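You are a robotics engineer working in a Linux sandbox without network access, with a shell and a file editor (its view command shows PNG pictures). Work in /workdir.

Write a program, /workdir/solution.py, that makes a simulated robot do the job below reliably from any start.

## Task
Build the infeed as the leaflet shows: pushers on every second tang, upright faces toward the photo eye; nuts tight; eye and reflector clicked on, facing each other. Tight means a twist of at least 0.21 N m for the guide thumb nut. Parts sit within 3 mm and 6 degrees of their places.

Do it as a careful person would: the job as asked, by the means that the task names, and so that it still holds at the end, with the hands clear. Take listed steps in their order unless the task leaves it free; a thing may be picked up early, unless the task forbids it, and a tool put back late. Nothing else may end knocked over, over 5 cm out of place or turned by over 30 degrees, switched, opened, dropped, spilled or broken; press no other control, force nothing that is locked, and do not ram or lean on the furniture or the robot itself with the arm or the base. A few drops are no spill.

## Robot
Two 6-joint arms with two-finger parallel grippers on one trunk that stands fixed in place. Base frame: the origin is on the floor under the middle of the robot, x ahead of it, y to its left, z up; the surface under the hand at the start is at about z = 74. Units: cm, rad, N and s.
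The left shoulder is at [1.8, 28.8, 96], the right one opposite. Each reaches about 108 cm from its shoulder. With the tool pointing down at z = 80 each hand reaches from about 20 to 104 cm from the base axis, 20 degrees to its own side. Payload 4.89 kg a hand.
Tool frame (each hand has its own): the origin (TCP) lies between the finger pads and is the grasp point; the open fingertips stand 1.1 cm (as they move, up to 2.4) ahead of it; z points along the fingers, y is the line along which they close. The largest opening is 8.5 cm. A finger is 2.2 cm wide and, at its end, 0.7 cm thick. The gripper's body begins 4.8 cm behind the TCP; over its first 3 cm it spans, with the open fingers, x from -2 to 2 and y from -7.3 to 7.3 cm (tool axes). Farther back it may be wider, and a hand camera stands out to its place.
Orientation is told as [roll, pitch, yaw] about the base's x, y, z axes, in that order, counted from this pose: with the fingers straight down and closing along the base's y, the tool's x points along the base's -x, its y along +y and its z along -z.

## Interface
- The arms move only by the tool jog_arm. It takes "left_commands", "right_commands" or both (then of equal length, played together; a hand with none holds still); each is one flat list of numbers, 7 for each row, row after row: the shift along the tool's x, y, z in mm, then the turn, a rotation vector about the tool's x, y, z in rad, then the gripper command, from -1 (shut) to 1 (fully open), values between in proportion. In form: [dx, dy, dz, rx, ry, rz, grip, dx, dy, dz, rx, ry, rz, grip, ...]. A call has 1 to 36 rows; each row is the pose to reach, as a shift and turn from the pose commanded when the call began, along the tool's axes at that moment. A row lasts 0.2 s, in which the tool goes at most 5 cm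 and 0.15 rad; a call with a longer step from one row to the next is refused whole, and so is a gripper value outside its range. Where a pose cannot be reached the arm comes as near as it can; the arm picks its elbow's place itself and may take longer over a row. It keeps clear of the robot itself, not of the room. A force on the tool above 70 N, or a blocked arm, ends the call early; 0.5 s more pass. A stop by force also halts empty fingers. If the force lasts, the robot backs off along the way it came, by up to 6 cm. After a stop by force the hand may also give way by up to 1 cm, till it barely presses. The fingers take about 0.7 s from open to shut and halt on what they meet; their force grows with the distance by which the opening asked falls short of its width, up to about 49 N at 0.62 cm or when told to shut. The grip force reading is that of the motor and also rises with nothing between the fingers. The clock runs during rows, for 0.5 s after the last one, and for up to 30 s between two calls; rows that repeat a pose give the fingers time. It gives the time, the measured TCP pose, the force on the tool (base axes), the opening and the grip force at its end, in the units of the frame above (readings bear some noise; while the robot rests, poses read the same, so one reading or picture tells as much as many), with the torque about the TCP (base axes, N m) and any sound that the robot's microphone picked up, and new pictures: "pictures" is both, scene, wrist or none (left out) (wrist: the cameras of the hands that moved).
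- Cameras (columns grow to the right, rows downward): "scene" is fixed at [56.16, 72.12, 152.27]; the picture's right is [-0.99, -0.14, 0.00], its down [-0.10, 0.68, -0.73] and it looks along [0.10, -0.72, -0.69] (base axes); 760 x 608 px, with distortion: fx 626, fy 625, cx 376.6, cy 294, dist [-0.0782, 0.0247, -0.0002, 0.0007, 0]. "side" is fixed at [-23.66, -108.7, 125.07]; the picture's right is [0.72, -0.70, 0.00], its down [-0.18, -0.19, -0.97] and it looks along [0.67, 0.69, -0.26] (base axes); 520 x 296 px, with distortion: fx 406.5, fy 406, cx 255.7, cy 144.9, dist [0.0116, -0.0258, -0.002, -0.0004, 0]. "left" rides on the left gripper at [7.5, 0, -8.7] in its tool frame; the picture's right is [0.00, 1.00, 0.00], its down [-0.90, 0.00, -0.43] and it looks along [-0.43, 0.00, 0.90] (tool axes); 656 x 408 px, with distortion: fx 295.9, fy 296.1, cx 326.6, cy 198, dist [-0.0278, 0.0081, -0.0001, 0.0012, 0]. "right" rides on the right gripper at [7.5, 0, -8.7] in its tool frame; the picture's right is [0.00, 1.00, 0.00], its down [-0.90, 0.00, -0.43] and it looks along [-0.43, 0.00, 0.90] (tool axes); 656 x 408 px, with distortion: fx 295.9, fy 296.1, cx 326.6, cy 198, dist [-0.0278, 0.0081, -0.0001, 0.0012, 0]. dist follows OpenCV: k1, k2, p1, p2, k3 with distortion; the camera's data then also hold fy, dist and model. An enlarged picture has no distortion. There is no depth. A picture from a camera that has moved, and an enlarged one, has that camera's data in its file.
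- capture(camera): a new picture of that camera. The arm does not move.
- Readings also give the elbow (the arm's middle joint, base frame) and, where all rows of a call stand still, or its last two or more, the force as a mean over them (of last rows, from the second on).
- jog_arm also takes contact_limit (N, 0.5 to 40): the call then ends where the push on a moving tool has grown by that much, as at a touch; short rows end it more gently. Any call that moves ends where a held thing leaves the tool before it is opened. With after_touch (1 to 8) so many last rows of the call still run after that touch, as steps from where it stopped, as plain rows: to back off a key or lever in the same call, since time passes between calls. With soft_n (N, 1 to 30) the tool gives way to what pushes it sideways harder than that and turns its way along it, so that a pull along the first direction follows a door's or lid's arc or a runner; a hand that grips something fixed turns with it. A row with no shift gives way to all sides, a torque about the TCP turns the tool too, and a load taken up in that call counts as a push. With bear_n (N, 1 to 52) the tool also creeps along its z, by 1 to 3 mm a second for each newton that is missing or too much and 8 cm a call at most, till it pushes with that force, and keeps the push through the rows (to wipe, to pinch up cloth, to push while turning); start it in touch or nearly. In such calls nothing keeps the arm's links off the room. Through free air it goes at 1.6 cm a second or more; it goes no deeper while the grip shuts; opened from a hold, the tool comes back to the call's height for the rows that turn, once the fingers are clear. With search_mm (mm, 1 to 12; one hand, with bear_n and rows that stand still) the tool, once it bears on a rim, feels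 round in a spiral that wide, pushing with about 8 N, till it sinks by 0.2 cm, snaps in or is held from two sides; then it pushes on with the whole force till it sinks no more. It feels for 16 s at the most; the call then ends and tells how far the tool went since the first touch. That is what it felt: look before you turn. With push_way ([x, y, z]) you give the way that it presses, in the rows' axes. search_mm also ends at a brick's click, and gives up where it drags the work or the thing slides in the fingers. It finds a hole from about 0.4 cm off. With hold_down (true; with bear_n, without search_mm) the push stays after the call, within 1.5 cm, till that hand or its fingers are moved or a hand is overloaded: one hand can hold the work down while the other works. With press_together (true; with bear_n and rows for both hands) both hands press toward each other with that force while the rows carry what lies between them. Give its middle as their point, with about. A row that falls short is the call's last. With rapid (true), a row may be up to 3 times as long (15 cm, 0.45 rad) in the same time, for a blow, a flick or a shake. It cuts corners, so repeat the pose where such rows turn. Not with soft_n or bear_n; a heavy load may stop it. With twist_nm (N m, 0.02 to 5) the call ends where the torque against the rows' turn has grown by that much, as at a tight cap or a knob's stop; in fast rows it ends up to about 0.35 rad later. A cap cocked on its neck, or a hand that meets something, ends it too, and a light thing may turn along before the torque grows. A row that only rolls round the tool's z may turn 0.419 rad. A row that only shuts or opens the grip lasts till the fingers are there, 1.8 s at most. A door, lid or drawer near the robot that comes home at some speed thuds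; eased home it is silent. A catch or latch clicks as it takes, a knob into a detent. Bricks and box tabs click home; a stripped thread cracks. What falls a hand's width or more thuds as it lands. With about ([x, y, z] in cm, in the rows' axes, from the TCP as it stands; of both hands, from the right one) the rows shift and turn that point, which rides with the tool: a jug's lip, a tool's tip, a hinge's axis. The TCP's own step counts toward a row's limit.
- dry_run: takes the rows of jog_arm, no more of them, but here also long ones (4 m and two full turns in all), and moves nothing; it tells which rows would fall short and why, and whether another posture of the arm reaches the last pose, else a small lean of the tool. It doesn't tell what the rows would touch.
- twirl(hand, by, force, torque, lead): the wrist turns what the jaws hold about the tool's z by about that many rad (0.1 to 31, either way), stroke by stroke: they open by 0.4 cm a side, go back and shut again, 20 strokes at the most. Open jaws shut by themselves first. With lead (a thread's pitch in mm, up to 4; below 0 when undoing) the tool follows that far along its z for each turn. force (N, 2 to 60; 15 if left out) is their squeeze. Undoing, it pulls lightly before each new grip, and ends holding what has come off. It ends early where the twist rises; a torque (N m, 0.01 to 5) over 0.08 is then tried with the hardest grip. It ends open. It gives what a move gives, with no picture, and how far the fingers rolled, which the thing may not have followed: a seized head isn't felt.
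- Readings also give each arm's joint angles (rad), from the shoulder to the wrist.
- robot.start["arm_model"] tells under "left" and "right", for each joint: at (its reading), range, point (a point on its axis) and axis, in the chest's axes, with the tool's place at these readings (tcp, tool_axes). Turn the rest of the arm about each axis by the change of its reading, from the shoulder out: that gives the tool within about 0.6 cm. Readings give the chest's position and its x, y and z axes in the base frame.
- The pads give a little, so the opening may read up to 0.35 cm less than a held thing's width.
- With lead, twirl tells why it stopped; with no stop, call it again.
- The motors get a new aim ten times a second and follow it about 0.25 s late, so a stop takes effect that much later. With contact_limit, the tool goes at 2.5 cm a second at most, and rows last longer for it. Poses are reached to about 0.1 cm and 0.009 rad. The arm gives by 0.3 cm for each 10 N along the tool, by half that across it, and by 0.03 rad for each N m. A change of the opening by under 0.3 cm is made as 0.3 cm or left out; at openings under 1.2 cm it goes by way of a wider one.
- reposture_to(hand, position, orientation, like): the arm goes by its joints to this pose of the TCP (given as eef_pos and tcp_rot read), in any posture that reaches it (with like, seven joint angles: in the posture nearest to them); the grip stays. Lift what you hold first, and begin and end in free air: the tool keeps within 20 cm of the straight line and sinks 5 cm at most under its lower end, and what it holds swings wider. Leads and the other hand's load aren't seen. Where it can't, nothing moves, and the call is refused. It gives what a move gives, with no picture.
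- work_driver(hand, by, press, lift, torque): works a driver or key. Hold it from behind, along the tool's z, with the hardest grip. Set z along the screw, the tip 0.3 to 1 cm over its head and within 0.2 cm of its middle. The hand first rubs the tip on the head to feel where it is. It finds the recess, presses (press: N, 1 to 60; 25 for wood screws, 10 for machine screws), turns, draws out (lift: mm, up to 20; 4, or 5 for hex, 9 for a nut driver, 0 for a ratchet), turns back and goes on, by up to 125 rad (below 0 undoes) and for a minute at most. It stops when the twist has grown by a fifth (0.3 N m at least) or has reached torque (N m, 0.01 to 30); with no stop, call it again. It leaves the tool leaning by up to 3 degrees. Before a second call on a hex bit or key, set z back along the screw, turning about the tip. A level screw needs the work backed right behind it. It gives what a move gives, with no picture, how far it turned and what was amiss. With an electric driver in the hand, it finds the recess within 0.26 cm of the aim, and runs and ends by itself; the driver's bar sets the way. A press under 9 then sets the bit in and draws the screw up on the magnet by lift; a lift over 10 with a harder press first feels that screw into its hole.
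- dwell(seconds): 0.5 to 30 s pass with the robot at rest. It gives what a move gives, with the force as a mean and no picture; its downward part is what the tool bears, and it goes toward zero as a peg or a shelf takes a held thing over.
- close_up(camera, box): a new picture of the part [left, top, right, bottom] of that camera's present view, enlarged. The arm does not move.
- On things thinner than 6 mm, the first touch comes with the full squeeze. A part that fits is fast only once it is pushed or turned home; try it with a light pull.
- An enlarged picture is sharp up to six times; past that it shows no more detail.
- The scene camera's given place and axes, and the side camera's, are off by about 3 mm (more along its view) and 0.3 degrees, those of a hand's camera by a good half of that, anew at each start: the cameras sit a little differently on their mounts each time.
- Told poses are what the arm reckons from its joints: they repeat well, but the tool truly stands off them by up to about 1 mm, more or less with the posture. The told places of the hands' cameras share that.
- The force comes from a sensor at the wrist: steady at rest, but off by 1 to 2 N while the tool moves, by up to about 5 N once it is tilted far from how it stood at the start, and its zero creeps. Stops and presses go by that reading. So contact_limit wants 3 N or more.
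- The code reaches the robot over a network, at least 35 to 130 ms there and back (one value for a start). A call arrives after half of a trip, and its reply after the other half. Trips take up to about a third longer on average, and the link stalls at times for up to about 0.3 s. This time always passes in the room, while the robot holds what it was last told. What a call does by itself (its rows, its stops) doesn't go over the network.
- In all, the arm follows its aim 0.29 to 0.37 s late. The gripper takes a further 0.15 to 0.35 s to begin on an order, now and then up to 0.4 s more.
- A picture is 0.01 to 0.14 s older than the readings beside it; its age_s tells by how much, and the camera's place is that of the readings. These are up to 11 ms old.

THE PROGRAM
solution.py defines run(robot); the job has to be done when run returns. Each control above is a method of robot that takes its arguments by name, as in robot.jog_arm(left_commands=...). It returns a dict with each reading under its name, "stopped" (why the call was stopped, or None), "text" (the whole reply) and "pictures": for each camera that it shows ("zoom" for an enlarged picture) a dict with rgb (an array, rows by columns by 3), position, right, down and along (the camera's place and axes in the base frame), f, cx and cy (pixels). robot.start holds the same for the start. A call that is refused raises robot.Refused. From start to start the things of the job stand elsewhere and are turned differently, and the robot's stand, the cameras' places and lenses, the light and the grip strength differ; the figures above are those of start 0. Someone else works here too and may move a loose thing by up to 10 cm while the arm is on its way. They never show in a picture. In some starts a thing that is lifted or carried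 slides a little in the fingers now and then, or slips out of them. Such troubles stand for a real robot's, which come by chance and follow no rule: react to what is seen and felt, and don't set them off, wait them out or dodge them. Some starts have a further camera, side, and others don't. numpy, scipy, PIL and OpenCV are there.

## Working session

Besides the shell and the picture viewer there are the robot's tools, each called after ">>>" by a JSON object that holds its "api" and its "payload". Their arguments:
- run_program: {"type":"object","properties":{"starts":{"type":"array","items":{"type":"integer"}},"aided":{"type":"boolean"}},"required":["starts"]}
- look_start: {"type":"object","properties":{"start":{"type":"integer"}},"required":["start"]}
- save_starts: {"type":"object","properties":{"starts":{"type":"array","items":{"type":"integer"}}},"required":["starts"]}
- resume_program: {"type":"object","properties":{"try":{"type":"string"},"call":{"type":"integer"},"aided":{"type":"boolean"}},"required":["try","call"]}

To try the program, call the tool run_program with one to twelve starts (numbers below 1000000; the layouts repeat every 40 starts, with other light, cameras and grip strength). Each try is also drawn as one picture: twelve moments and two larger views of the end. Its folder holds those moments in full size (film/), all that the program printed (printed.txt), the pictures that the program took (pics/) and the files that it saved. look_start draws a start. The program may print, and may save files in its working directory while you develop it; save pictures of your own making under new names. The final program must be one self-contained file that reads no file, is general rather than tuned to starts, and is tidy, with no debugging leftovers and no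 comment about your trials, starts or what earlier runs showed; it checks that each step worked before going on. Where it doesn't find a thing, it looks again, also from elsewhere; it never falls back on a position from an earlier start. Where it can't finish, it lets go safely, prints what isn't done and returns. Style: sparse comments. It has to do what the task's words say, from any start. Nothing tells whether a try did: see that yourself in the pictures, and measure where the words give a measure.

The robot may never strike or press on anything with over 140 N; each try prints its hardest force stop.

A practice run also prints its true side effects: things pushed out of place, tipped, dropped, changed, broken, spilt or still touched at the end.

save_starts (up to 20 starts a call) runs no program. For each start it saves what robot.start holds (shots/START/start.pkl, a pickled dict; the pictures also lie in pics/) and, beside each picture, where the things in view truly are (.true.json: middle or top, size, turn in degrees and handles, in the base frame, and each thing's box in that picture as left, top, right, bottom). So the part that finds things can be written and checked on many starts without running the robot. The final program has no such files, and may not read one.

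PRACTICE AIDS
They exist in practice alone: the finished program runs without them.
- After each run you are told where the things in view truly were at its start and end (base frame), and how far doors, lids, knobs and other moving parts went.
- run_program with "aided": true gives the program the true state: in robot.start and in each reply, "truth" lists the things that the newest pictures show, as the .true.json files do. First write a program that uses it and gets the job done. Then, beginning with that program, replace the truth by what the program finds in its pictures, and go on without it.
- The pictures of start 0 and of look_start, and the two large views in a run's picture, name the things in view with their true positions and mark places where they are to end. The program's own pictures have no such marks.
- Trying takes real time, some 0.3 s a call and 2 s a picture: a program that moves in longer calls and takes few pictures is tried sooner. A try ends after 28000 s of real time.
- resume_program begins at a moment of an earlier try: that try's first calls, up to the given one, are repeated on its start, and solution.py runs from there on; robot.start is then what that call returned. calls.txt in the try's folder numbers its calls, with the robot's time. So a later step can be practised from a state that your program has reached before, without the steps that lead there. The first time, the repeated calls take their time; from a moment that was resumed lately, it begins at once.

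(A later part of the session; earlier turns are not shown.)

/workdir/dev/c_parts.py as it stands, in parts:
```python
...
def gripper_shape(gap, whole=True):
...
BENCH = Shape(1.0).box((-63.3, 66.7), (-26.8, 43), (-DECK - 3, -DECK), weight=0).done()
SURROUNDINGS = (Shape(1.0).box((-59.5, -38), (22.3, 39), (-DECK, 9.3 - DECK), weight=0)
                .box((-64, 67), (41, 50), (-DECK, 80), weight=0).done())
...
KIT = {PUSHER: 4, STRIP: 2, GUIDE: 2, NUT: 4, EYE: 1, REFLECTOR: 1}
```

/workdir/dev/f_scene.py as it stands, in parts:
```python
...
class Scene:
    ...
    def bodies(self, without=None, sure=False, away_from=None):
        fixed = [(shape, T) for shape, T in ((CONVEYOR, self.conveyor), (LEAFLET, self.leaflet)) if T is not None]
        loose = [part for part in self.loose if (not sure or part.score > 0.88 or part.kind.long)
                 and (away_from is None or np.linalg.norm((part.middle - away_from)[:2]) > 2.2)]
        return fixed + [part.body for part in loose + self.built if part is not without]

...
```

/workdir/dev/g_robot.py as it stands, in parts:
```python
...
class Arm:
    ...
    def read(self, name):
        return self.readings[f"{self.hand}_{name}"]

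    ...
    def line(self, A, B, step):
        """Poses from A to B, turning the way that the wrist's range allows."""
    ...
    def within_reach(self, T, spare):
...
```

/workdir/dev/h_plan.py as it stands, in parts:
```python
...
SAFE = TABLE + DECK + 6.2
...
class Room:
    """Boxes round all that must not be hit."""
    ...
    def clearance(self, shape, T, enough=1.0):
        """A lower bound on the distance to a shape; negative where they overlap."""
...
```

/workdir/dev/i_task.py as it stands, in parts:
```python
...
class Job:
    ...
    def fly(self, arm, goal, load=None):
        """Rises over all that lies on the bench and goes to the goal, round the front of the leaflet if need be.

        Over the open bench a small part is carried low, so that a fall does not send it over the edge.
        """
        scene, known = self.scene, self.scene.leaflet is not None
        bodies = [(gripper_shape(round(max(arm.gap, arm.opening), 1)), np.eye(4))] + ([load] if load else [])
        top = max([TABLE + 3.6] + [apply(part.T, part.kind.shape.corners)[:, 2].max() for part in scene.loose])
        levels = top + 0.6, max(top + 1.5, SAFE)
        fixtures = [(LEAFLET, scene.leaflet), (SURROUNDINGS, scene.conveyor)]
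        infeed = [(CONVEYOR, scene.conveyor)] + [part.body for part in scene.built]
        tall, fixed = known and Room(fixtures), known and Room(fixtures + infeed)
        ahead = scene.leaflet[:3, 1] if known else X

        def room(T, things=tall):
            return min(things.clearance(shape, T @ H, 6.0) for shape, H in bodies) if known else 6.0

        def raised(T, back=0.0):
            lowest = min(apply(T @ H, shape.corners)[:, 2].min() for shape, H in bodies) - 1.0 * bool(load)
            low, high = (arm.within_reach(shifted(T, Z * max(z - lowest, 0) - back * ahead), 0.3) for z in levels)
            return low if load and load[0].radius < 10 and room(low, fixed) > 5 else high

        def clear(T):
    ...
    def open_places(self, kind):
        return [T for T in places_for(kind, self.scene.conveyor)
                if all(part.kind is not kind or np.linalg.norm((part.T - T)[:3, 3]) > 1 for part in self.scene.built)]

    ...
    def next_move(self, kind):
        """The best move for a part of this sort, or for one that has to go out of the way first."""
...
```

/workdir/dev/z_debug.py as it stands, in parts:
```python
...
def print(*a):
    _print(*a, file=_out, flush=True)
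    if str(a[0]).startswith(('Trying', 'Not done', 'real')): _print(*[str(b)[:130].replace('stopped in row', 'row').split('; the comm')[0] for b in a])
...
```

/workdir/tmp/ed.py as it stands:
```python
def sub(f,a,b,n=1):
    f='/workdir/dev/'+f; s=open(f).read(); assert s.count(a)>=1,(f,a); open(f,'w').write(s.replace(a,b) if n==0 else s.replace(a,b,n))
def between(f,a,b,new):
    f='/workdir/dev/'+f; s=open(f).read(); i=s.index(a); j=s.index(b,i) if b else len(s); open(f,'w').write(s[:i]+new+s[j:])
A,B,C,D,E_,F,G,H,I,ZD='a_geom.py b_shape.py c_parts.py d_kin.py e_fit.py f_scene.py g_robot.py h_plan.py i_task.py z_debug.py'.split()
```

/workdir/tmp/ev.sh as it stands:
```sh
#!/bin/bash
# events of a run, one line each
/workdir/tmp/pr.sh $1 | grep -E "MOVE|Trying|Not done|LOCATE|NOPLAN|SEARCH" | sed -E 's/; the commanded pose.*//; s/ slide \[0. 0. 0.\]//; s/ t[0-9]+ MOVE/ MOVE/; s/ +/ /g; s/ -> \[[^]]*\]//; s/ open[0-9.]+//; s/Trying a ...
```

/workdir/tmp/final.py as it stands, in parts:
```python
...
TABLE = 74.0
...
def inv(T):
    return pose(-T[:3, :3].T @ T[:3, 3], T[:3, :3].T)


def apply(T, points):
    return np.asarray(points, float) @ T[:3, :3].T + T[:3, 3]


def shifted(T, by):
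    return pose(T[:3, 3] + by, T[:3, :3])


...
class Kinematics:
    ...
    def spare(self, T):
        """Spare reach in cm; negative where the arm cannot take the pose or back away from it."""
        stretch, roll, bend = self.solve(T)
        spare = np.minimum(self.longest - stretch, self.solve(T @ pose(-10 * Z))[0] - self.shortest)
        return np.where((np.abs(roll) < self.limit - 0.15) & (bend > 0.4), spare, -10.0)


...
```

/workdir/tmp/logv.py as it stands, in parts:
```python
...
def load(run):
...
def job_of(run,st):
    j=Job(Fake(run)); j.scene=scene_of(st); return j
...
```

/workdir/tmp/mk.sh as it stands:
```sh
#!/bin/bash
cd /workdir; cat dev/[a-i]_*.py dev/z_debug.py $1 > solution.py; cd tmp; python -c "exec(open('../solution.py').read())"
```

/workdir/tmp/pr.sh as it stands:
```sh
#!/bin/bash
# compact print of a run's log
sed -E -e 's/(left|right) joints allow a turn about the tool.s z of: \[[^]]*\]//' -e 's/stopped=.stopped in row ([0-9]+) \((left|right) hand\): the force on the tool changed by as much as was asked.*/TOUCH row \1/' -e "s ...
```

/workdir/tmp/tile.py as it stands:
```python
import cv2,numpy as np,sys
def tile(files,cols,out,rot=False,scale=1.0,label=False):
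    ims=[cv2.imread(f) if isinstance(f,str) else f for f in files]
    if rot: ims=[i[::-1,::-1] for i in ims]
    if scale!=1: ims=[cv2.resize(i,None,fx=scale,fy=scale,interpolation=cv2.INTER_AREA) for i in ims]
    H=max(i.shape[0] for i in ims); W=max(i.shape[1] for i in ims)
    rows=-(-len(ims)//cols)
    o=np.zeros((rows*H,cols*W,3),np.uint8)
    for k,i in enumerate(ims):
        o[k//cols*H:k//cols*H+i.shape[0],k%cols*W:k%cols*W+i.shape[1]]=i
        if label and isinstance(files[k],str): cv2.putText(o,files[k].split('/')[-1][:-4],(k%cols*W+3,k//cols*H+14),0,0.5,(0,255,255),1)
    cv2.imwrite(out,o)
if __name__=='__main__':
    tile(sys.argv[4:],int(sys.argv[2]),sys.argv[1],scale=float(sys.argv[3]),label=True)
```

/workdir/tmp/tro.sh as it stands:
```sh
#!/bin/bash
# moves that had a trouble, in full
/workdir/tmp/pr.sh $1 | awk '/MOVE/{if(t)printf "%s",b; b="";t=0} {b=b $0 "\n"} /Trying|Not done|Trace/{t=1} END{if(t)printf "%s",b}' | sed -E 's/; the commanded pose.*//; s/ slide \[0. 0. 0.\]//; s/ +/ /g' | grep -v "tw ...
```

```bash
cd /workdir && cat tmp/logv.py; ls tmp/*.py; ls shots | head -3
```

```text
exec(open('/workdir/tmp/lib.py').read())
SH={k.name:k.shape for k in KIT}; SH['conveyor']=CONVEYOR; SH['leaflet']=LEAFLET; KN={k.name:k for k in KIT}
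class Views:
    def __init__(s): s.d=[]; s.corr={}
    def __len__(s): return len(s.d)
    def __getitem__(s,i):
        d=dict(s.d[i]); d['rgb']=cv2.imdecode(d['rgb'],1); return unpack(d,s.corr.get(d['hand']))
def load(run):
    f=open(f'/workdir/runs/{run}/log.pkl','rb'); vs=Views(); L={'fits':[],'states':{},'locates':[]}
    while True:
        try: r=pickle.load(f)
        except Exception: break
        if isinstance(r,dict): vs.d=r['views']; L.update(r)
        elif r[0]=='view': vs.d.append(r[1])
        elif r[0]=='fit': L['fits'].append(r[1])
        elif r[0]=='locate': L['locates'].append(r[1])
        else: L['states'][r[1]]=r[2]
    if L['states']: vs.corr=dict(zip(HANDS,next(iter(L['states'].values()))['corr']))
    return vs,L
def scene_of(st):
    s=Scene(); s.conveyor,s.leaflet,s.bench=st['conveyor'],st['leaflet'],st['bench']
    s.loose=[Part(KN[n],T,c) for n,T,c in st['loose']]; s.built=[Part(KN[n],T,c) for n,T,c in st['built']]; return s
class Fake:
    Refused=KeyError
    def __init__(s,run): s.start=pickle.load(open(f"/workdir/shots/{int(run.split('start')[1])%40}/start.pkl",'rb'))
def job_of(run,st):
    j=Job(Fake(run)); j.scene=scene_of(st); return j
if __name__=='__main__':
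    vs,L=load(sys.argv[1]); ims=[]
    cols=int(sys.argv[2]); scale=float(sys.argv[3])
    for a in sys.argv[4:]:
        raw=a.endswith('r'); i=int(a.rstrip('r'))
        fs={}
        for f in L['fits']:
            if i in f[2] and (f[1] not in fs or f[5]>fs[f[1]][5]+0.04): fs[f[1]]=f
        bodies=[(SH[n],f[4]) for n,f in fs.items()]+[(SH[l[1]],T) for l in L['locates'] if i in l[0] for T in l[4]]
        im=draw(vs[i],[] if raw else bodies)
        cv2.putText(im,str(i),(3,18),0,0.6,(0,255,255),2); ims.append(im)
    tile(ims,cols,'/workdir/tmp/a.png',scale=scale)
tmp/cal.py
tmp/convrange.py
tmp/crop.py
tmp/d2.py
tmp/d3.py
tmp/det.py
tmp/dims.py
tmp/dims2.py
tmp/dropdir.py
tmp/e1.py
tmp/ed.py
tmp/ev.py
tmp/final.py
tmp/g.py
tmp/g2.py
tmp/k.py
tmp/leafchk.py
tmp/lib.py
tmp/logv.py
tmp/mc_eval.py
tmp/mc_gen.py
tmp/mc_why.py
tmp/mont.py
tmp/mv.py
tmp/nutfit.py
tmp/nutfit2.py
tmp/orth.py
tmp/ortho.py
tmp/plan.py
tmp/plot.py
tmp/resume.py
tmp/run_survey.py
tmp/show.py
tmp/stat.py
tmp/t1.py
tmp/t10.py
tmp/t11.py
tmp/t12.py
tmp/t13.py
tmp/t14.py
tmp/t15.py
tmp/t16.py
tmp/t17.py
tmp/t18.py
tmp/t19.py
tmp/t2.py
tmp/t20.py
tmp/t21.py
tmp/t3.py
tmp/t4.py
tmp/t5.py
tmp/t6.py
tmp/t7.py
tmp/t8.py
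tmp/t9.py
tmp/tile.py
tmp/tr.py
tmp/tri.py
0
1
10
```

```bash
cd /workdir && cat tmp/lib.py | head -12; nproc; cat > tmp/lowchk.py <<'E'
import sys
sys.argv=[sys.argv[0]]+sys.argv[1:]; __name__='x'
exec(open('/workdir/tmp/logv.py').read())
import time
for run in sys.argv[1:]:
    vs,L=load(run); out=[]
    for n,st in sorted(L['states'].items()):
        j=job_of(run,st); s=j.scene
        kind=next((k for k in KIT if j.open_places(k)),None)
        if kind is None or kind.long: continue
        m=j.next_move(kind)
        if not m or m.part.kind.long: continue
        s.loose.remove(m.part); arm=m.arm; H=inv(m.grasp)
        arm.aim=arm.tool=shifted(m.pick.tools[m.index],m.slide+3*Z); arm.opening=0; arm.readings[f'{arm.hand}_finger_gap']=m.width
        rec=[]
        def mv(*goals,step=4.0,**k):
            p=[arm.aim]
            for g in goals: p+=arm.line(p[-1],g,step)
            rec.extend(p)
        arm.move=mv
        t=time.time(); j.fly(arm,m.place.held@m.grasp,(m.part.kind.shape,H)); t=time.time()-t
        R=Room(s.bodies()+[(SURROUNDINGS,s.conveyor),(BENCH,s.conveyor)])
        dense=[U for a,b in zip(rec,rec[1:]) for U in arm.line(a,b,0.7)]
        c=[min(R.clearance(gripper_shape(round(m.width,1)),T,5),R.clearance(m.part.kind.shape,T@H,5)) for T in dense]
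        hs=[apply(T@H,m.part.kind.shape.corners)[:,2].min()-TABLE for T in rec]
        k0=next((i for i,T in enumerate(dense) if np.linalg.norm((T-dense[0])[:2,3])>0.5),0)
        out.append(f"{m.part.kind.name[:7]}{'F' if m.place.final else 'S'} c{min(c[k0:]):.1f} h{np.mean(hs):.0f} r{len(rec)} sp{min(arm.kin.spare(T) for T in rec):.1f} {t:.1f}s")
    print(run,' | '.join(out))
E
for r in 029_start88 029_start89 029_start90 029_start92 026_start94 025_start80 025_start82 024_start73; do (python tmp/lowchk.py $r > tmp/low_$r.txt 2>&1 &) ; done; sleep 100; cat tmp/low_*.txt
```

```text
import glob,pickle,sys,time,json,os
sys.path.insert(0,'/workdir/tmp')
exec(''.join(open(f).read() for f in sorted(glob.glob('/workdir/dev/[a-i]_*.py'))))
from tile import tile
np.set_printoptions(precision=2,suppress=True,linewidth=170)
def draw(view,bodies):
    im=view.rgb[:,:,::-1].astype(np.uint8).copy()
    for shape,T in bodies:
        g=Edges(view,shape,T,0.1,[b for b in bodies if b[1] is not T])
        if g.count:
            for p in g.start: cv2.circle(im,tuple(np.rint(p*8).astype(int)),3,(255,0,255),-1,cv2.LINE_AA,3)
    return im
2
024_start73 pusherF c4.7 h10 r10 sp1.8 0.0s | pusherF c2.1 h9 r11 sp5.2 0.1s | pusherF c2.6 h9 r14 sp7.9 0.1s | pusherF c2.6 h9 r14 sp7.9 0.1s | pusherF c3.5 h10 r23 sp5.2 0.1s | pusherF c4.7 h10 r10 sp2.4 0.0s | pusherS c5.0 h5 r24 sp6.6 0.1s | pusherF c2.9 h10 r38 sp5.6 0.2s | thumb nF c2.9 h11 r40 sp3.6 0.2s | thumb nF c2.9 h9 r13 sp5.6 0.1s | thumb nF c2.9 h11 r40 sp10.0 0.2s | thumb nF c2.9 h10 r11 sp0.1 0.1s | photo eS c5.0 h8 r31 sp7.6 0.1s | photo eS c5.0 h9 r16 sp5.7 0.1s | photo eF c2.4 h10 r27 sp5.6 0.2s | reflectS c4.9 h9 r27 sp5.7 0.1s | reflectF c2.5 h11 r18 sp13.2 0.1s
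025_start80 pusherF c4.7 h11 r24 sp10.9 0.1s | pusherF c3.3 h10 r18 sp17.1 0.1s | pusherF c2.9 h10 r19 sp6.7 0.1s | pusherF c4.7 h11 r22 sp10.4 0.1s | pusherF c4.7 h11 r22 sp14.0 0.1s | pusherF c4.5 h11 r35 sp14.0 0.1s | thumb nF c2.9 h10 r16 sp6.1 0.1s | thumb nF c2.4 h10 r16 sp12.7 0.1s | thumb nF c2.9 h11 r40 sp10.1 0.2s | thumb nF c2.9 h11 r18 sp10.5 0.1s | photo eS c5.0 h5 r22 sp8.2 0.1s | photo eS c5.0 h5 r22 sp9.0 0.0s | photo eF c2.9 h10 r23 sp15.0 0.1s | reflectS c5.0 h11 r31 sp16.9 0.1s | reflectS c5.0 h8 r16 sp10.0 0.0s | reflectF c2.5 h11 r18 sp22.5 0.0s
025_start82 pusherF c2.5 h9 r11 sp6.5 0.1s | pusherF c3.2 h10 r29 sp4.2 0.1s | pusherF c3.2 h10 r29 sp4.2 0.1s | pusherF c2.9 h10 r14 sp9.1 0.1s | thumb nF c2.9 h10 r16 sp4.1 0.1s | thumb nF c2.9 h10 r27 sp4.8 0.1s | thumb nF c2.4 h11 r29 sp4.8 0.2s | thumb nF c2.4 h11 r41 sp1.0 0.3s | photo eS c4.5 h7 r26 sp15.6 0.1s | photo eF c2.9 h10 r23 sp2.5 0.1s | reflectS c5.0 h8 r30 sp4.3 0.1s | reflectF c2.9 h9 r15 sp9.8 0.1s
026_start94 pusherF c3.1 h9 r11 sp6.8 0.0s | pusherF c3.8 h9 r16 sp14.1 0.1s | pusherF c4.7 h11 r36 sp10.4 0.1s | pusherF c4.5 h11 r18 sp13.8 0.1s | thumb nF c2.4 h9 r15 sp19.1 0.1s | thumb nF c2.9 h11 r18 sp12.9 0.1s | thumb nF c2.4 h10 r16 sp10.1 0.1s | thumb nF c2.4 h11 r18 sp5.9 0.1s | thumb nF c2.4 h11 r29 sp6.0 0.2s | thumb nF c2.4 h11 r18 sp6.0 0.1s | photo eS c3.1 h10 r35 sp12.7 0.2s | photo eS c3.5 h9 r32 sp12.8 0.1s | photo eS c3.7 h8 r19 sp3.4 0.0s | photo eS c2.3 h11 r31 sp4.7 0.0s | photo eF c2.4 h11 r18 sp15.2 0.0s | reflectS c5.0 h9 r21 sp8.7 0.0s | reflectS c5.0 h8 r23 sp9.3 0.0s | reflectF c2.5 h11 r18 sp22.6 0.0s
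029_start88 pusherF c3.2 h9 r10 sp18.3 0.0s | pusherF c3.8 h9 r10 sp8.1 0.0s | pusherF c2.9 h10 r12 sp6.5 0.1s | pusherF c2.9 h10 r11 sp8.7 0.1s | thumb nF c2.9 h10 r16 sp6.7 0.1s | thumb nF c2.9 h10 r16 sp14.0 0.1s | thumb nF c2.9 h9 r15 sp4.4 0.1s | thumb nF c2.9 h9 r26 sp12.4 0.1s | photo eS c5.0 h7 r18 sp11.9 0.0s | photo eF c2.9 h10 r27 sp11.7 0.1s | reflectS c5.0 h5 r21 sp10.0 0.0s | reflectF c2.9 h9 r9 sp18.7 0.0s
029_start89 pusherF c4.7 h10 r11 sp8.9 0.0s | pusherF c2.9 h9 r33 sp5.3 0.1s | pusherF c3.1 h9 r12 sp10.8 0.1s | pusherF c2.9 h10 r15 sp0.4 0.1s | thumb nF c2.9 h9 r37 sp12.5 0.2s | thumb nF c2.9 h11 r40 sp7.6 0.2s | thumb nF c2.9 h10 r10 sp12.7 0.1s | thumb nF c2.9 h10 r16 sp3.6 0.1s | photo eS c5.0 h5 r23 sp14.2 0.1s | photo eF c2.9 h10 r23 sp8.9 0.1s | reflectS c4.5 h10 r24 sp18.9 0.1s | reflectF c2.9 h10 r16 sp16.3 0.1s
029_start90 pusherF c3.3 h10 r32 sp4.5 0.1s | pusherF c3.0 h9 r13 sp6.3 0.1s | pusherF c2.9 h10 r14 sp7.4 0.0s | pusherF c4.5 h10 r12 sp2.8 0.1s | thumb nF c2.9 h9 r15 sp8.1 0.1s | thumb nF c2.9 h10 r16 sp3.0 0.1s | thumb nF c2.4 h11 r18 sp3.0 0.1s | thumb nS c2.4 h9 r15 sp2.2 0.1s | thumb nS c4.9 h5 r28 sp19.4 0.1s | thumb nF c2.4 h10 r12 sp1.9 0.1s | photo eS c5.0 h8 r23 sp4.1 0.1s | photo eF c2.4 h10 r27 sp4.3 0.2s | reflectS c3.4 h8 r24 sp8.8 0.0s | reflectS c5.0 h8 r23 sp2.1 0.0s | reflectF c2.5 h11 r18 sp11.7 0.0s
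029_start92 pusherF c2.9 h10 r31 sp8.2 0.1s | pusherF c3.8 h9 r14 sp8.2 0.1s | pusherF c3.2 h10 r25 sp1.9 0.1s | pusherF c3.0 h10 r31 sp8.2 0.1s | pusherF c4.6 h11 r21 sp5.3 0.1s | thumb nF c2.9 h10 r16 sp3.4 0.1s | thumb nS c5.0 h8 r14 sp0.5 0.1s | thumb nF c2.9 h10 r16 sp3.4 0.1s | thumb nS c5.0 h8 r14 sp0.6 0.1s | thumb nF c2.4 h10 r16 sp5.2 0.1s | thumb nF c2.4 h10 r10 sp0.4 0.1s | photo eS c5.0 h8 r15 sp11.3 0.0s | photo eF c2.9 h10 r27 sp0.6 0.1s | reflectS c5.0 h10 r18 sp9.7 0.0s | reflectF c2.9 h10 r38 sp7.7 0.1s
```

```bash
cd /workdir && python - <<'E'
exec(open('tmp/ed.py').read())
sub(I,'''        levels = top + 0.6, max(top + 1.5, SAFE)
''','''        level, small = max(top + 1.5, SAFE), load and load[0].radius < 10
''')
sub(I,'''            low, high = (arm.within_reach(shifted(T, Z * max(z - lowest, 0) - back * ahead), 0.3) for z in levels)
            return low if load and load[0].radius < 10 and room(low, fixed) > 5 else high
''','''            low, high = (arm.within_reach(shifted(T, up * Z - back * ahead), 0.3)
                         for up in (top + 0.6 - lowest, max(level - lowest, 0)))
            return low if small and room(low, fixed) > 3.5 else high
''')
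sub(I,'''shape, T @ H, 6.0) for shape, H in bodies) if known else 6.0''','''shape, T @ H, 4.0) for shape, H in bodies) if known else 4.0''')
E
tmp/mk.sh; rm tmp/low_*; for r in 029_start88 029_start89 029_start90 029_start92 026_start94 025_start80 025_start82 024_start73; do (python tmp/lowchk.py $r > tmp/low_$r.txt 2>&1 &) ; done; sleep 75; cat tmp/low_*.txt | sed -E 's/ [0-9.]+s( \||$)/ |/g; s/thumb n/n/g; s/pusher/p/g; s/photo e/e/g; s/reflect/r/g'
```

```text
024_start73 pF c4.0 h9 r9 sp1.8 | pF c1.6 h8 r11 sp5.2 | pF c1.6 h8 r14 sp7.9 | pF c1.6 h8 r14 sp7.9 | pF c3.0 h9 r24 sp5.2 | pF c3.1 h9 r8 sp2.4 | pS c5.0 h5 r24 sp6.6 | pF c2.0 h10 r38 sp5.6 | nF c2.9 h11 r38 sp3.6 | nF c2.9 h9 r13 sp5.6 | nF c2.9 h11 r40 sp10.0 | nF c2.9 h10 r10 sp0.3 | eS c4.3 h5 r31 sp8.7 | eS c3.6 h7 r19 sp6.6 | eF c2.4 h10 r27 sp5.6 | rS c3.9 h8 r28 sp6.6 | rF c2.5 h10 r16 sp13.2 |
025_start80 pF c3.4 h10 r23 sp12.1 | pF c2.4 h9 r19 sp17.1 | pF c2.7 h9 r20 sp6.7 | pF c4.7 h11 r22 sp10.4 | pF c4.7 h11 r21 sp14.0 | pF c3.6 h10 r35 sp14.0 | nF c2.9 h9 r16 sp6.1 | nF c2.4 h9 r16 sp12.7 | nF c2.9 h11 r38 sp10.1 | nF c2.9 h10 r16 sp10.5 | eS c5.0 h5 r22 sp8.2 | eS c5.0 h5 r22 sp9.0 | eF c2.9 h9 r23 sp15.0 | rS c3.6 h6 r34 sp17.8 | rS c4.2 h5 r16 sp10.0 | rF c2.5 h10 r16 sp22.5 |
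025_start82 pF c1.6 h9 r11 sp6.5 | pF c3.0 h10 r30 sp4.2 | pF c3.0 h10 r30 sp4.2 | pF c2.8 h9 r14 sp9.1 | nF c2.9 h9 r16 sp4.1 | nF c2.9 h10 r27 sp4.8 | nF c2.4 h11 r29 sp4.8 | nF c2.4 h11 r41 sp1.0 | eS c3.7 h6 r27 sp15.6 | eF c2.9 h9 r23 sp2.5 | rS c3.6 h6 r32 sp4.3 | rF c2.9 h8 r16 sp9.8 |
026_start94 pF c1.8 h9 r11 sp6.8 | pF c3.0 h8 r17 sp14.1 | pF c4.7 h11 r36 sp10.4 | pF c4.5 h11 r18 sp13.8 | nF c2.0 h8 r16 sp19.1 | nF c2.9 h10 r16 sp12.9 | nF c2.4 h9 r16 sp10.1 | nF c2.4 h11 r18 sp5.9 | nF c2.4 h11 r29 sp6.0 | nF c2.4 h11 r18 sp6.0 | eS c3.1 h9 r39 sp12.7 | eS c3.5 h8 r32 sp12.8 | eS c3.7 h6 r20 sp3.4 | eS c2.3 h10 r35 sp4.7 | eF c2.4 h10 r16 sp15.2 | rS c3.2 h8 r24 sp8.7 | rS c4.2 h5 r23 sp9.3 | rF c2.5 h10 r16 sp22.6 |
029_start88 pF c3.2 h9 r10 sp18.3 | pF c3.8 h9 r10 sp8.1 | pF c2.9 h10 r12 sp6.5 | pF c2.9 h10 r11 sp8.7 | nF c2.9 h9 r16 sp6.7 | nF c2.9 h10 r16 sp14.0 | nF c2.9 h8 r16 sp4.4 | nF c2.9 h8 r27 sp12.4 | eS c4.9 h5 r18 sp11.9 | eF c2.9 h9 r27 sp11.7 | rS c5.0 h5 r21 sp10.0 | rF c2.9 h8 r9 sp18.7 |
029_start89 pF c4.7 h10 r11 sp8.9 | pF c2.9 h9 r34 sp5.3 | pF c2.7 h8 r12 sp10.8 | pF c2.9 h10 r15 sp0.4 | nF c2.9 h8 r38 sp12.5 | nF c2.9 h11 r40 sp7.6 | nF c2.9 h10 r10 sp12.7 | nF c2.9 h9 r16 sp3.6 | eS c5.0 h5 r23 sp14.2 | eF c2.9 h9 r23 sp8.9 | rS c3.7 h8 r25 sp18.9 | rF c2.9 h8 r16 sp16.3 |
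029_start90 pF c1.6 h9 r33 sp4.5 | pF c2.1 h9 r13 sp6.3 | pF c2.9 h10 r14 sp7.4 | pF c4.5 h10 r12 sp2.8 | nF c2.0 h8 r16 sp8.1 | nF c2.9 h9 r16 sp3.0 | nF c2.4 h10 r16 sp3.0 | nS c2.4 h8 r13 sp2.9 | nS c4.9 h5 r28 sp19.4 | nF c2.4 h10 r12 sp1.9 | eS c4.1 h5 r23 sp5.2 | eF c2.4 h10 r27 sp4.3 | rS c3.4 h7 r24 sp8.8 | rS c4.2 h5 r23 sp2.9 | rF c2.5 h10 r16 sp11.7 |
029_start92 pF c1.6 h10 r31 sp8.2 | pF c3.2 h8 r15 sp8.2 | pF c3.0 h10 r25 sp1.9 | pF c1.6 h10 r31 sp8.2 | pF c4.6 h11 r21 sp5.3 | nF c2.9 h9 r16 sp3.4 | nS c4.9 h5 r10 sp1.4 | nF c2.9 h9 r16 sp3.4 | nS c4.3 h5 r10 sp1.5 | nF c2.4 h10 r16 sp5.2 | nF c2.4 h10 r10 sp0.4 | eS c4.9 h5 r15 sp12.4 | eF c2.9 h9 r27 sp0.6 | rS c3.6 h5 r15 sp10.6 | rF c2.9 h9 r40 sp7.7 |
```

>>> {"api": "run_program", "payload": {"starts": [103,97,98,106,107,108]}}

```text
start 103: the program ran to its end; ended at 1324 s after 383 calls; force stops 0; side effects: none; picture: runs/031_start103/film.png
truly, at the start (base frame, cm): chain pusher middle [86.3, 54.8, 76.3], turned -60.0 degrees; chain pusher middle [80.0, 29.2, 76.3], turned 45.0 degrees; chain pusher middle [75.9, 17.8, 76.3], turned -100.0 degrees; chain pusher middle [67.9, 7.6, 76.3], turned 179.0 degrees; wear strip middle [77.6, 35.2, 74.6], turned -2.0 degrees; side guide middle [84.6, -9.3, 75.0], turned -170.0 degrees; wear strip middle [79.7, 43.9, 74.6], turned -3.0 degrees; side guide middle [88.3, -22.0, 75.0], turned 5.0 degrees; guide thumb nut middle [70.8, 20.8, 75.6], turned 151.0 degrees; guide thumb nut middle [65.4, 18.3, 75.6], turned 77.0 degrees; guide thumb nut middle [81.8, -29.3, 75.6], turned 146.0 degrees; guide thumb nut middle [65.1, 26.6, 75.6], turned 163.0 degrees; photo eye middle [71.8, -34.5, 75.2], turned 116.0 degrees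; reflector middle [66.9, 1.8, 75.1], turned -85.0 degrees
truly, at the end (base frame, cm): chain pusher middle [84.0, 0.2, 80.5], turned -90.0 degrees; chain pusher middle [84.0, 15.5, 80.5], turned -90.0 degrees; chain pusher middle [84.0, 23.1, 80.5], turned -90.0 degrees; chain pusher middle [84.0, 7.9, 80.5], turned -90.0 degrees; wear strip middle [80.5, 11.6, 79.1], turned -90.0 degrees; side guide middle [87.3, 11.7, 80.7], turned 90.0 degrees; wear strip middle [87.5, 11.7, 79.1], turned -90.0 degrees; side guide middle [80.8, 11.7, 80.7], turned -90.0 degrees; guide thumb nut middle [80.5, 3.2, 81.7], turned -120.0 degrees; guide thumb nut middle [87.5, 20.2, 81.7], turned -96.0 degrees; guide thumb nut middle [87.5, 3.2, 81.7], turned -29.0 degrees; guide thumb nut middle [80.5, 20.2, 81.7], turned -20.0 degrees; photo eye middle [88.2, -4.5, 81.5], turned -90.0 degrees; reflector middle [80.2, -4.5, 81.5], turned -90.0 degrees
Trying again: the right arm was stopped on its way: row 17 (right hand): the held thing left the tool
real time 1131 cpu 33 MB 447

start 97: the program ran to its end; ended at 1356 s after 364 calls; force stops 0; side effects: none; picture: runs/031_start97/film.png
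truly, at the start (base frame, cm): chain pusher middle [55.9, 8.4, 76.3], turned 124.0 degrees; chain pusher middle [75.8, 24.5, 76.3], turned 144.0 degrees; chain pusher middle [86.9, 11.5, 76.3], turned -39.0 degrees; chain pusher middle [55.0, -9.5, 76.3], turned 99.0 degrees; wear strip middle [74.8, 31.8, 74.6], turned 178.0 degrees; side guide middle [82.9, -16.0, 75.0], turned -2.0 degrees; wear strip middle [73.5, 48.7, 74.6], turned 175.0 degrees; side guide middle [84.5, -28.3, 75.0], turned 172.0 degrees; guide thumb nut middle [68.1, -5.8, 75.6], turned -62.0 degrees; guide thumb nut middle [71.6, 10.4, 75.6], turned -85.0 degrees; guide thumb nut middle [68.8, 0.3, 75.6], turned 53.0 degrees; guide thumb nut middle [87.2, 5.2, 75.6], turned -39.0 degrees; photo eye middle [80.9, -40.2, 75.2], turned -160.0 degrees; reflector middle [61.8, 7.7, 75.1], turned 25.0 degrees
truly, at the end (base frame, cm): chain pusher middle [79.0, 10.5, 80.5], turned -90.0 degrees; chain pusher middle [79.0, 2.8, 80.5], turned -90.0 degrees; chain pusher middle [79.0, 18.1, 80.5], turned -90.0 degrees; chain pusher middle [79.0, -4.8, 80.5], turned -90.0 degrees; wear strip middle [75.4, 6.7, 79.1], turned -90.0 degrees; side guide middle [82.3, 6.6, 80.7], turned 90.0 degrees; wear strip middle [82.5, 6.7, 79.1], turned 90.0 degrees; side guide middle [75.8, 6.7, 80.7], turned -90.0 degrees; guide thumb nut middle [75.5, 15.2, 81.7], turned -150.0 degrees; guide thumb nut middle [82.5, 15.2, 81.7], turned 8.0 degrees; guide thumb nut middle [82.5, -1.8, 81.7], turned -34.0 degrees; guide thumb nut middle [75.5, -1.8, 81.7], turned -42.0 degrees; photo eye middle [83.2, -9.5, 81.5], turned -90.0 degrees; reflector middle [75.2, -9.5, 81.5], turned -89.0 degrees
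real time 1167 cpu 42 MB 483

start 98: the program ran to its end; ended at 1291 s after 367 calls; force stops 0; side effects: none; picture: runs/031_start98/film.png
truly, at the start (base frame, cm): chain pusher middle [61.8, 47.1, 76.3], turned 108.0 degrees; chain pusher middle [72.7, 33.1, 76.3], turned -97.0 degrees; chain pusher middle [63.8, 21.5, 76.3], turned 178.0 degrees; chain pusher middle [93.0, -2.1, 76.3], turned 45.0 degrees; wear strip middle [72.3, 38.7, 74.6], turned 0.0 degrees; side guide middle [83.9, -29.6, 75.0], turned -167.0 degrees; wear strip middle [77.8, 55.7, 74.6], turned -6.0 degrees; side guide middle [82.4, -16.6, 75.0], turned 5.0 degrees; guide thumb nut middle [70.2, 22.7, 75.6], turned 18.0 degrees; guide thumb nut middle [90.6, 11.3, 75.6], turned -94.0 degrees; guide thumb nut middle [66.9, 29.7, 75.6], turned 119.0 degrees; guide thumb nut middle [61.2, 28.3, 75.6], turned -148.0 degrees; photo eye middle [59.6, -7.4, 75.2], turned -37.0 degrees; reflector middle [86.5, -4.6, 75.1], turned -127.0 degrees
truly, at the end (base frame, cm): chain pusher middle [79.0, 12.8, 80.5], turned -90.0 degrees; chain pusher middle [79.0, 20.5, 80.5], turned -90.0 degrees; chain pusher middle [79.0, 5.2, 80.5], turned -90.0 degrees; chain pusher middle [79.0, 28.1, 80.5], turned -90.0 degrees; wear strip middle [75.5, 16.7, 79.1], turned -90.0 degrees; side guide middle [75.7, 16.7, 80.7], turned -90.0 degrees; wear strip middle [82.5, 16.7, 79.1], turned -90.0 degrees; side guide middle [82.3, 16.7, 80.7], turned 90.0 degrees; guide thumb nut middle [75.5, 8.2, 81.7], turned 24.0 degrees; guide thumb nut middle [82.5, 25.2, 81.7], turned 0.0 degrees; guide thumb nut middle [75.5, 25.2, 81.7], turned 28.0 degrees; guide thumb nut middle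 [82.5, 8.2, 81.7], turned -148.0 degrees; photo eye middle [83.2, 0.5, 81.5], turned -90.0 degrees; reflector middle [75.2, 0.5, 81.5], turned -90.0 degrees
real time 1095 cpu 35 MB 482

start 106: the program ran to its end; ended at 1380 s after 422 calls; force stops 1, the hardest at 70 N; side effects: none; picture: runs/031_start106/film.png
truly, at the start (base frame, cm): chain pusher middle [62.3, 34.5, 76.3], turned 135.0 degrees; chain pusher middle [70.0, 9.1, 76.3], turned -71.0 degrees; chain pusher middle [64.4, 22.7, 76.3], turned -115.0 degrees; chain pusher middle [71.2, -2.5, 76.3], turned -8.0 degrees; wear strip middle [82.9, 39.5, 74.6], turned -12.0 degrees; side guide middle [67.6, -9.8, 75.0], turned -1.0 degrees; wear strip middle [84.2, 58.6, 74.6], turned -17.0 degrees; side guide middle [78.3, -19.9, 75.0], turned 1.0 degrees; guide thumb nut middle [55.7, 37.5, 75.6], turned 148.0 degrees; guide thumb nut middle [62.5, -0.2, 75.6], turned 154.0 degrees; guide thumb nut middle [57.2, 8.7, 75.6], turned -91.0 degrees; guide thumb nut middle [71.1, 30.4, 75.6], turned 55.0 degrees; photo eye middle [60.7, -18.4, 75.2], turned -93.0 degrees; reflector middle [97.6, -25.7, 75.1], turned 56.0 degrees
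truly, at the end (base frame, cm): chain pusher middle [79.0, 12.9, 80.5], turned -90.0 degrees; chain pusher middle [79.0, 28.1, 80.5], turned -90.0 degrees; chain pusher middle [79.0, 5.2, 80.5], turned -90.0 degrees; chain pusher middle [79.0, 20.5, 80.5], turned -90.0 degrees; wear strip middle [75.5, 16.6, 79.1], turned 90.0 degrees; side guide middle [82.3, 16.6, 80.7], turned 90.0 degrees; wear strip middle [82.5, 16.7, 79.1], turned -90.0 degrees; side guide middle [75.8, 16.6, 80.7], turned -90.0 degrees; guide thumb nut middle [82.5, 8.2, 81.7], turned 150.0 degrees; guide thumb nut middle [75.5, 25.2, 81.7], turned -149.0 degrees; guide thumb nut middle [82.5, 25.2, 81.7], turned -86.0 degrees; guide thumb nut middle [75.5, 8.2, 81.7], turned -121.0 degrees; photo eye middle [83.2, 0.5, 81.5], turned -90.0 degrees; reflector middle [75.2, 0.5, 81.5], turned -90.0 degrees
Trying again: the side guide did not come up freely
Trying again: the thumb nut is not between the fingers
real time 1145 cpu 49 MB 421

start 107: the program ran to its end; ended at 618 s after 295 calls; force stops 0; side effects: none; picture: runs/031_start107/film.png
truly, at the start (base frame, cm): chain pusher middle [59.4, 30.1, 76.3], turned 0.0 degrees; chain pusher middle [65.6, 18.3, 76.3], turned 26.0 degrees; chain pusher middle [88.4, 25.9, 76.3], turned -127.0 degrees; chain pusher middle [79.8, 1.9, 76.3], turned -30.0 degrees; wear strip middle [68.2, 40.1, 74.6], turned -11.0 degrees; side guide middle [68.8, -4.3, 75.0], turned 7.0 degrees; wear strip middle [84.9, 54.4, 74.6], turned -179.0 degrees; side guide middle [76.3, -28.3, 75.0], turned -84.0 degrees; guide thumb nut middle [92.3, 3.8, 75.6], turned -148.0 degrees; guide thumb nut middle [69.0, -27.1, 75.6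], turned -76.0 degrees; guide thumb nut middle [88.0, 19.4, 75.6], turned -9.0 degrees; guide thumb nut middle [85.8, -7.7, 75.6], turned -27.0 degrees; photo eye middle [100.0, -13.6, 75.2], turned 31.0 degrees; reflector middle [58.3, -17.6, 75.1], turned -161.0 degrees
truly, at the end (base frame, cm): chain pusher middle [79.0, 33.1, 80.5], turned -90.0 degrees; chain pusher middle [79.0, 10.3, 80.5], turned -90.0 degrees; chain pusher middle [79.0, 17.8, 80.5], turned -90.0 degrees; chain pusher middle [79.0, 25.5, 80.5], turned -90.0 degrees; wear strip middle [94.3, 23.8, 74.6], turned -89.0 degrees; side guide middle [68.8, -4.3, 75.0], turned 7.0 degrees; wear strip middle [75.5, 21.7, 79.1], turned 90.0 degrees; side guide middle [76.3, -28.3, 75.0], turned -84.0 degrees; guide thumb nut middle [62.9, 18.7, 75.6], turned -152.0 degrees; guide thumb nut middle [69.0, -27.1, 75.6], turned -76.0 degrees; guide thumb nut middle [88.2, 20.4, 75.2], turned -9.0 degrees; guide thumb nut middle [85.8, -7.7, 75.6], turned -27.0 degrees; photo eye middle [100.0, -13.6, 75.2], turned 31.0 degrees; reflector middle [58.3, -17.6, 75.1], turned -161.0 degrees
Trying again: the left arm was stopped on its way: row 15 (left hand): the held thing left the tool
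Not done: a wear strip could not be brought to its place. Still to fit: 1 x wear strip, 2 x side guide, 4 x thumb nut, 1 x photo e
real time 634 cpu 110 MB 359

start 108: the program ran to its end; ended at 1248 s after 368 calls; force stops 0; side effects: none; picture: runs/031_start108/film.png
truly, at the start (base frame, cm): chain pusher middle [73.8, -0.9, 76.3], turned 64.0 degrees; chain pusher middle [70.1, 3.5, 76.3], turned -150.0 degrees; chain pusher middle [66.3, -8.1, 76.3], turned -124.0 degrees; chain pusher middle [63.6, -14.8, 76.3], turned 95.0 degrees; wear strip middle [87.9, 23.5, 74.6], turned -2.0 degrees; side guide middle [79.5, -25.0, 75.0], turned 8.0 degrees; wear strip middle [83.8, 35.7, 74.6], turned -161.0 degrees; side guide middle [84.6, -34.6, 75.0], turned -2.0 degrees; guide thumb nut middle [81.3, -42.4, 75.6], turned 20.0 degrees; guide thumb nut middle [69.4, -16.7, 75.6], turned 94.0 degrees; guide thumb nut middle [91.9, -14.3, 75.6], turned -112.0 degrees; guide thumb nut middle [61.2, 3.0, 75.6], turned 168.0 degrees; photo eye middle [70.1, -40.7, 75.2], turned -110.0 degrees; reflector middle [89.4, -50.7, 75.1], turned -144.0 degrees
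truly, at the end (base frame, cm): chain pusher middle [84.0, -7.1, 80.5], turned -90.0 degrees; chain pusher middle [84.0, 0.5, 80.5], turned -90.0 degrees; chain pusher middle [84.0, 8.1, 80.5], turned -90.0 degrees; chain pusher middle [84.0, -14.8, 80.5], turned -90.0 degrees; wear strip middle [87.5, -3.3, 79.1], turned -90.0 degrees; side guide middle [80.7, -3.4, 80.7], turned -90.0 degrees; wear strip middle [80.5, -3.3, 79.1], turned 90.0 degrees; side guide middle [87.3, -3.3, 80.7], turned 90.0 degrees; guide thumb nut middle [87.5, -11.8, 81.7], turned -68.0 degrees; guide thumb nut middle [87.5, 5.2, 81.7], turned 90.0 degrees; guide thumb nut middle [80.5, 5.2, 81.7], turned 160.0 degrees; guide thumb nut middle [80.5, -11.8, 81.7], turned 81.0 degrees; photo eye middle [88.2, -19.5, 81.5], turned -90.0 degrees; reflector middle [80.2, -19.5, 81.5], turned -90.0 degrees
Trying again: the thumb nut is not between the fingers
real time 1078 cpu 33 MB 453
```

```bash
cd /workdir && tmp/ev.sh 031_start107; tmp/pr.sh 031_start107 | grep -A12 "left the tool" | cut -c1-200 | head -30; echo; tmp/tro.sh 031_start106 330 | sed 's/stops so far.*//' | head -14
```

```text
 #33 SEARCH side guide from view 18
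 #41 LOCATE thumb nut v[18, 19, 20, 21] 3s
 #47 LOCATE thumb nut v[18, 22, 23, 24] 3s
 #56 LOCATE side guide v[25, 26, 27, 28] 9s
 #62 LOCATE side guide v[25, 29, 30, 31] 9s
 #77 LOCATE side guide v[34, 35, 36, 37] 4s [68.73 -4.25 75.03] down [-0. -0. -1.] s1.03
#77 MOVE pusher left [59.24 30.03 76.28] s1.10 final w1.6 lean 0,0 cost 0.0
#96 MOVE pusher left [65.5 18.32 76.28] s1.19 final w1.6 lean 0,0 cost 0.0
#115 MOVE pusher left [88.15 25.88 76.28] s1.02 final w1.6 lean 0,0 cost 0.5
#134 MOVE pusher left [79.68 2. 76.28] s1.04 final w2.2 lean 13,13 cost 5.9
#153 MOVE wear strip left [84.73 54.32 74.59] s0.99 final w4.8 lean 0,0 cost 0.0
#173 MOVE wear strip left [68.1 39.97 74.59] s1.07 final w4.8 lean 0,0 slide [-0. 1.2 0. ] cost 0.4
  ! the left arm was stopped on its way: stopped in row 15 (left hand): the held thing left the tool
 #185 SEARCH wear strip from view 80
 #194 LOCATE wear strip v[80, 81, 82, 83] 8s [94.18 23.78 74.59] down [-0. -0. -1.] s0.92
 #200 LOCATE thumb nut v[80, 84, 85, 86] 6s
#200 MOVE thumb nut left [92.27 3.84 75.6 ] s1.10 staging w2.8 lean 8,8 cost 4.3
#214 NOPLAN wear strip 0s [94.18 23.78 74.59] down [-0. -0. -1.]
 #214 SEARCH wear strip from view 90
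 #222 LOCATE wear strip v[90, 91, 92, 93] 8s [94.22 23.79 74.59] down [-0. -0. -1.] s0.93
#222 NOPLAN wear strip 0s [94.22 23.79 74.59] down [-0. -0. -1.]
 #222 SEARCH wear strip from view 94
 #230 LOCATE wear strip v[94, 95, 96, 97] 8s [94.19 23.8 74.59] down [-0. -0. -1.] s0.95
 #238 LOCATE thumb nut v[98, 99, 100, 101] 6s [88.12 20.51 75.2 ] down [0.96 0. -0.27] s0.79
#276 NOPLAN wear strip 0s [94.19 23.8 74.59] down [-0. -0. -1.]
 #276 SEARCH wear strip from view 115
 #285 LOCATE wear strip v[115, 116, 117, 118] 8s [94.22 23.79 74.59] down [-0. -0. -1.] s0.94
#285 NOPLAN wear strip 0s [94.22 23.79 74.59] down [-0. -0. -1.]
 #285 SEARCH wear strip from view 119
 #293 LOCATE wear strip v[119, 120, 121, 122] 8s [94.19 23.79 74.59] down [-0. -0. -1.] s0.96
Not done: a wear strip could not be brought to its place. Still to fit: 1 x wear strip, 2 x side guide, 4 x thumb nut, 1 x photo eye, 1 x reflector.
   #182 jog_arm {} tcp [82.39 21.66 87.91] F [-0.1  0.  -0.3] gap 3.76 stopped='stopped in row 15 (left hand): the held thing left the tool; the commanded pose is now the measured one' stopped in row 
Trying again: the left arm was stopped on its way: stopped in row 15 (left hand): the held thing left the tool; the commanded pose is now the measured one
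   #182 RECOVER tcp [82.39 21.66 87.91] conveyor [78.96 21.67 78.4 ]
   #184 grip 0.6 -> gap 0.6 0.1 F [-0.5  0.3 -0.6]
   #185 SEARCH wear strip from view 80
   #194 LOCATE wear strip v[80, 81, 82, 83] 8s [94.18 23.78 74.59] down [-0. -0. -1.] s0.92
   #200 LOCATE thumb nut v[80, 84, 85, 86] 6s
#200 t412 MOVE thumb nut left [92.27  3.84 75.6 ] s1.10 -> [62.97 18.65 74.  ] staging w2.8 open4.4 lean 8,8 slide [0. 0. 0.] cost 4.3
     fit inspect thumb nut v[87, 88] d[0.03 0.03 0.  ] r[0. 0. 0.] s0.78 n339
     fit take thumb nut v[89] d[0.03 0.04 0.  ] r[0. 0. 0.] s0.81 n207
   #208 grip 0.0 -> gap 2.76 46.6 F [ 0.6 -0.6 -0.5]
   #212 jog_arm {'contact_limit': 4} tcp [62.83 18.7  78.86] F [-0.1  0.  -0.5] gap 2.76 TOUCH row 7
   #213 grip 4.4 -> gap 4.44 0.0 F [ 0.4  0.  -0.2]
#214 NOPLAN wear strip 0s [94.18 23.78 74.59] down [-0. -0. -1.]

#163 t302 MOVE side guide right [ 78.38 -19.96 75.03] s0.96 -> [75.53 16.63 79.59] final w0.4 open2.0 lean 4,4 cost 1.1
 fit inspect side guide v[68] d[-0.09 0.05 0. ] r[ 0. 0. -0.] s0.88 n296
 fit take side guide v[69] d[ 0.1 -0.01 0. ] r[0. 0. 0.1] s0.81 n150
 #170 grip 0.0 -> gap 0.4 43.3 F [-0.5 0.4 0.8]
 #171 jog_arm {'contact_limit': 15} tcp [ 78.36 -18.59 78.66] F [-0.5 0.6 0.9] gap 0.53 stopped='stopped in row 5 (right hand): the force on the tool passed its limit at 70 N (the readings are from after the stop)
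Trying again: the side guide did not come up freely
 #171 RECOVER tcp [ 78.36 -18.59 78.66] conveyor [79.03 16.61 78.4 ]
 #172 jog_arm {} tcp [ 78.37 -18.6 78.63] F [0. 0.8 1.4] gap 0.0 stopped=None 
 #173 jog_arm {} tcp [ 78.37 -18.6 78.61] F [-0.4 0.5 1. ] gap 0.68 stopped=None 
 #173 grip 0.6 -> gap 0.68 0.0 F [-0.4 0.5 1. ]
 #174 jog_arm {} tcp [ 78.9 -18.64 86.1 ] F [-0.1 1.3 0.4] gap 0.68 stopped=None 
 #174 SEARCH side guide from view 70
 #175 jog_arm {} tcp [ 78.36 -18.61 92.9 ] F [-0.3 -0.1 0.1] gap 8.52 stopped=None 
 #177 jog_arm {} tcp [ 78.84 -23.3 93.57] F [0. 0.5 0.7] gap 8.52 stopped=None 
```

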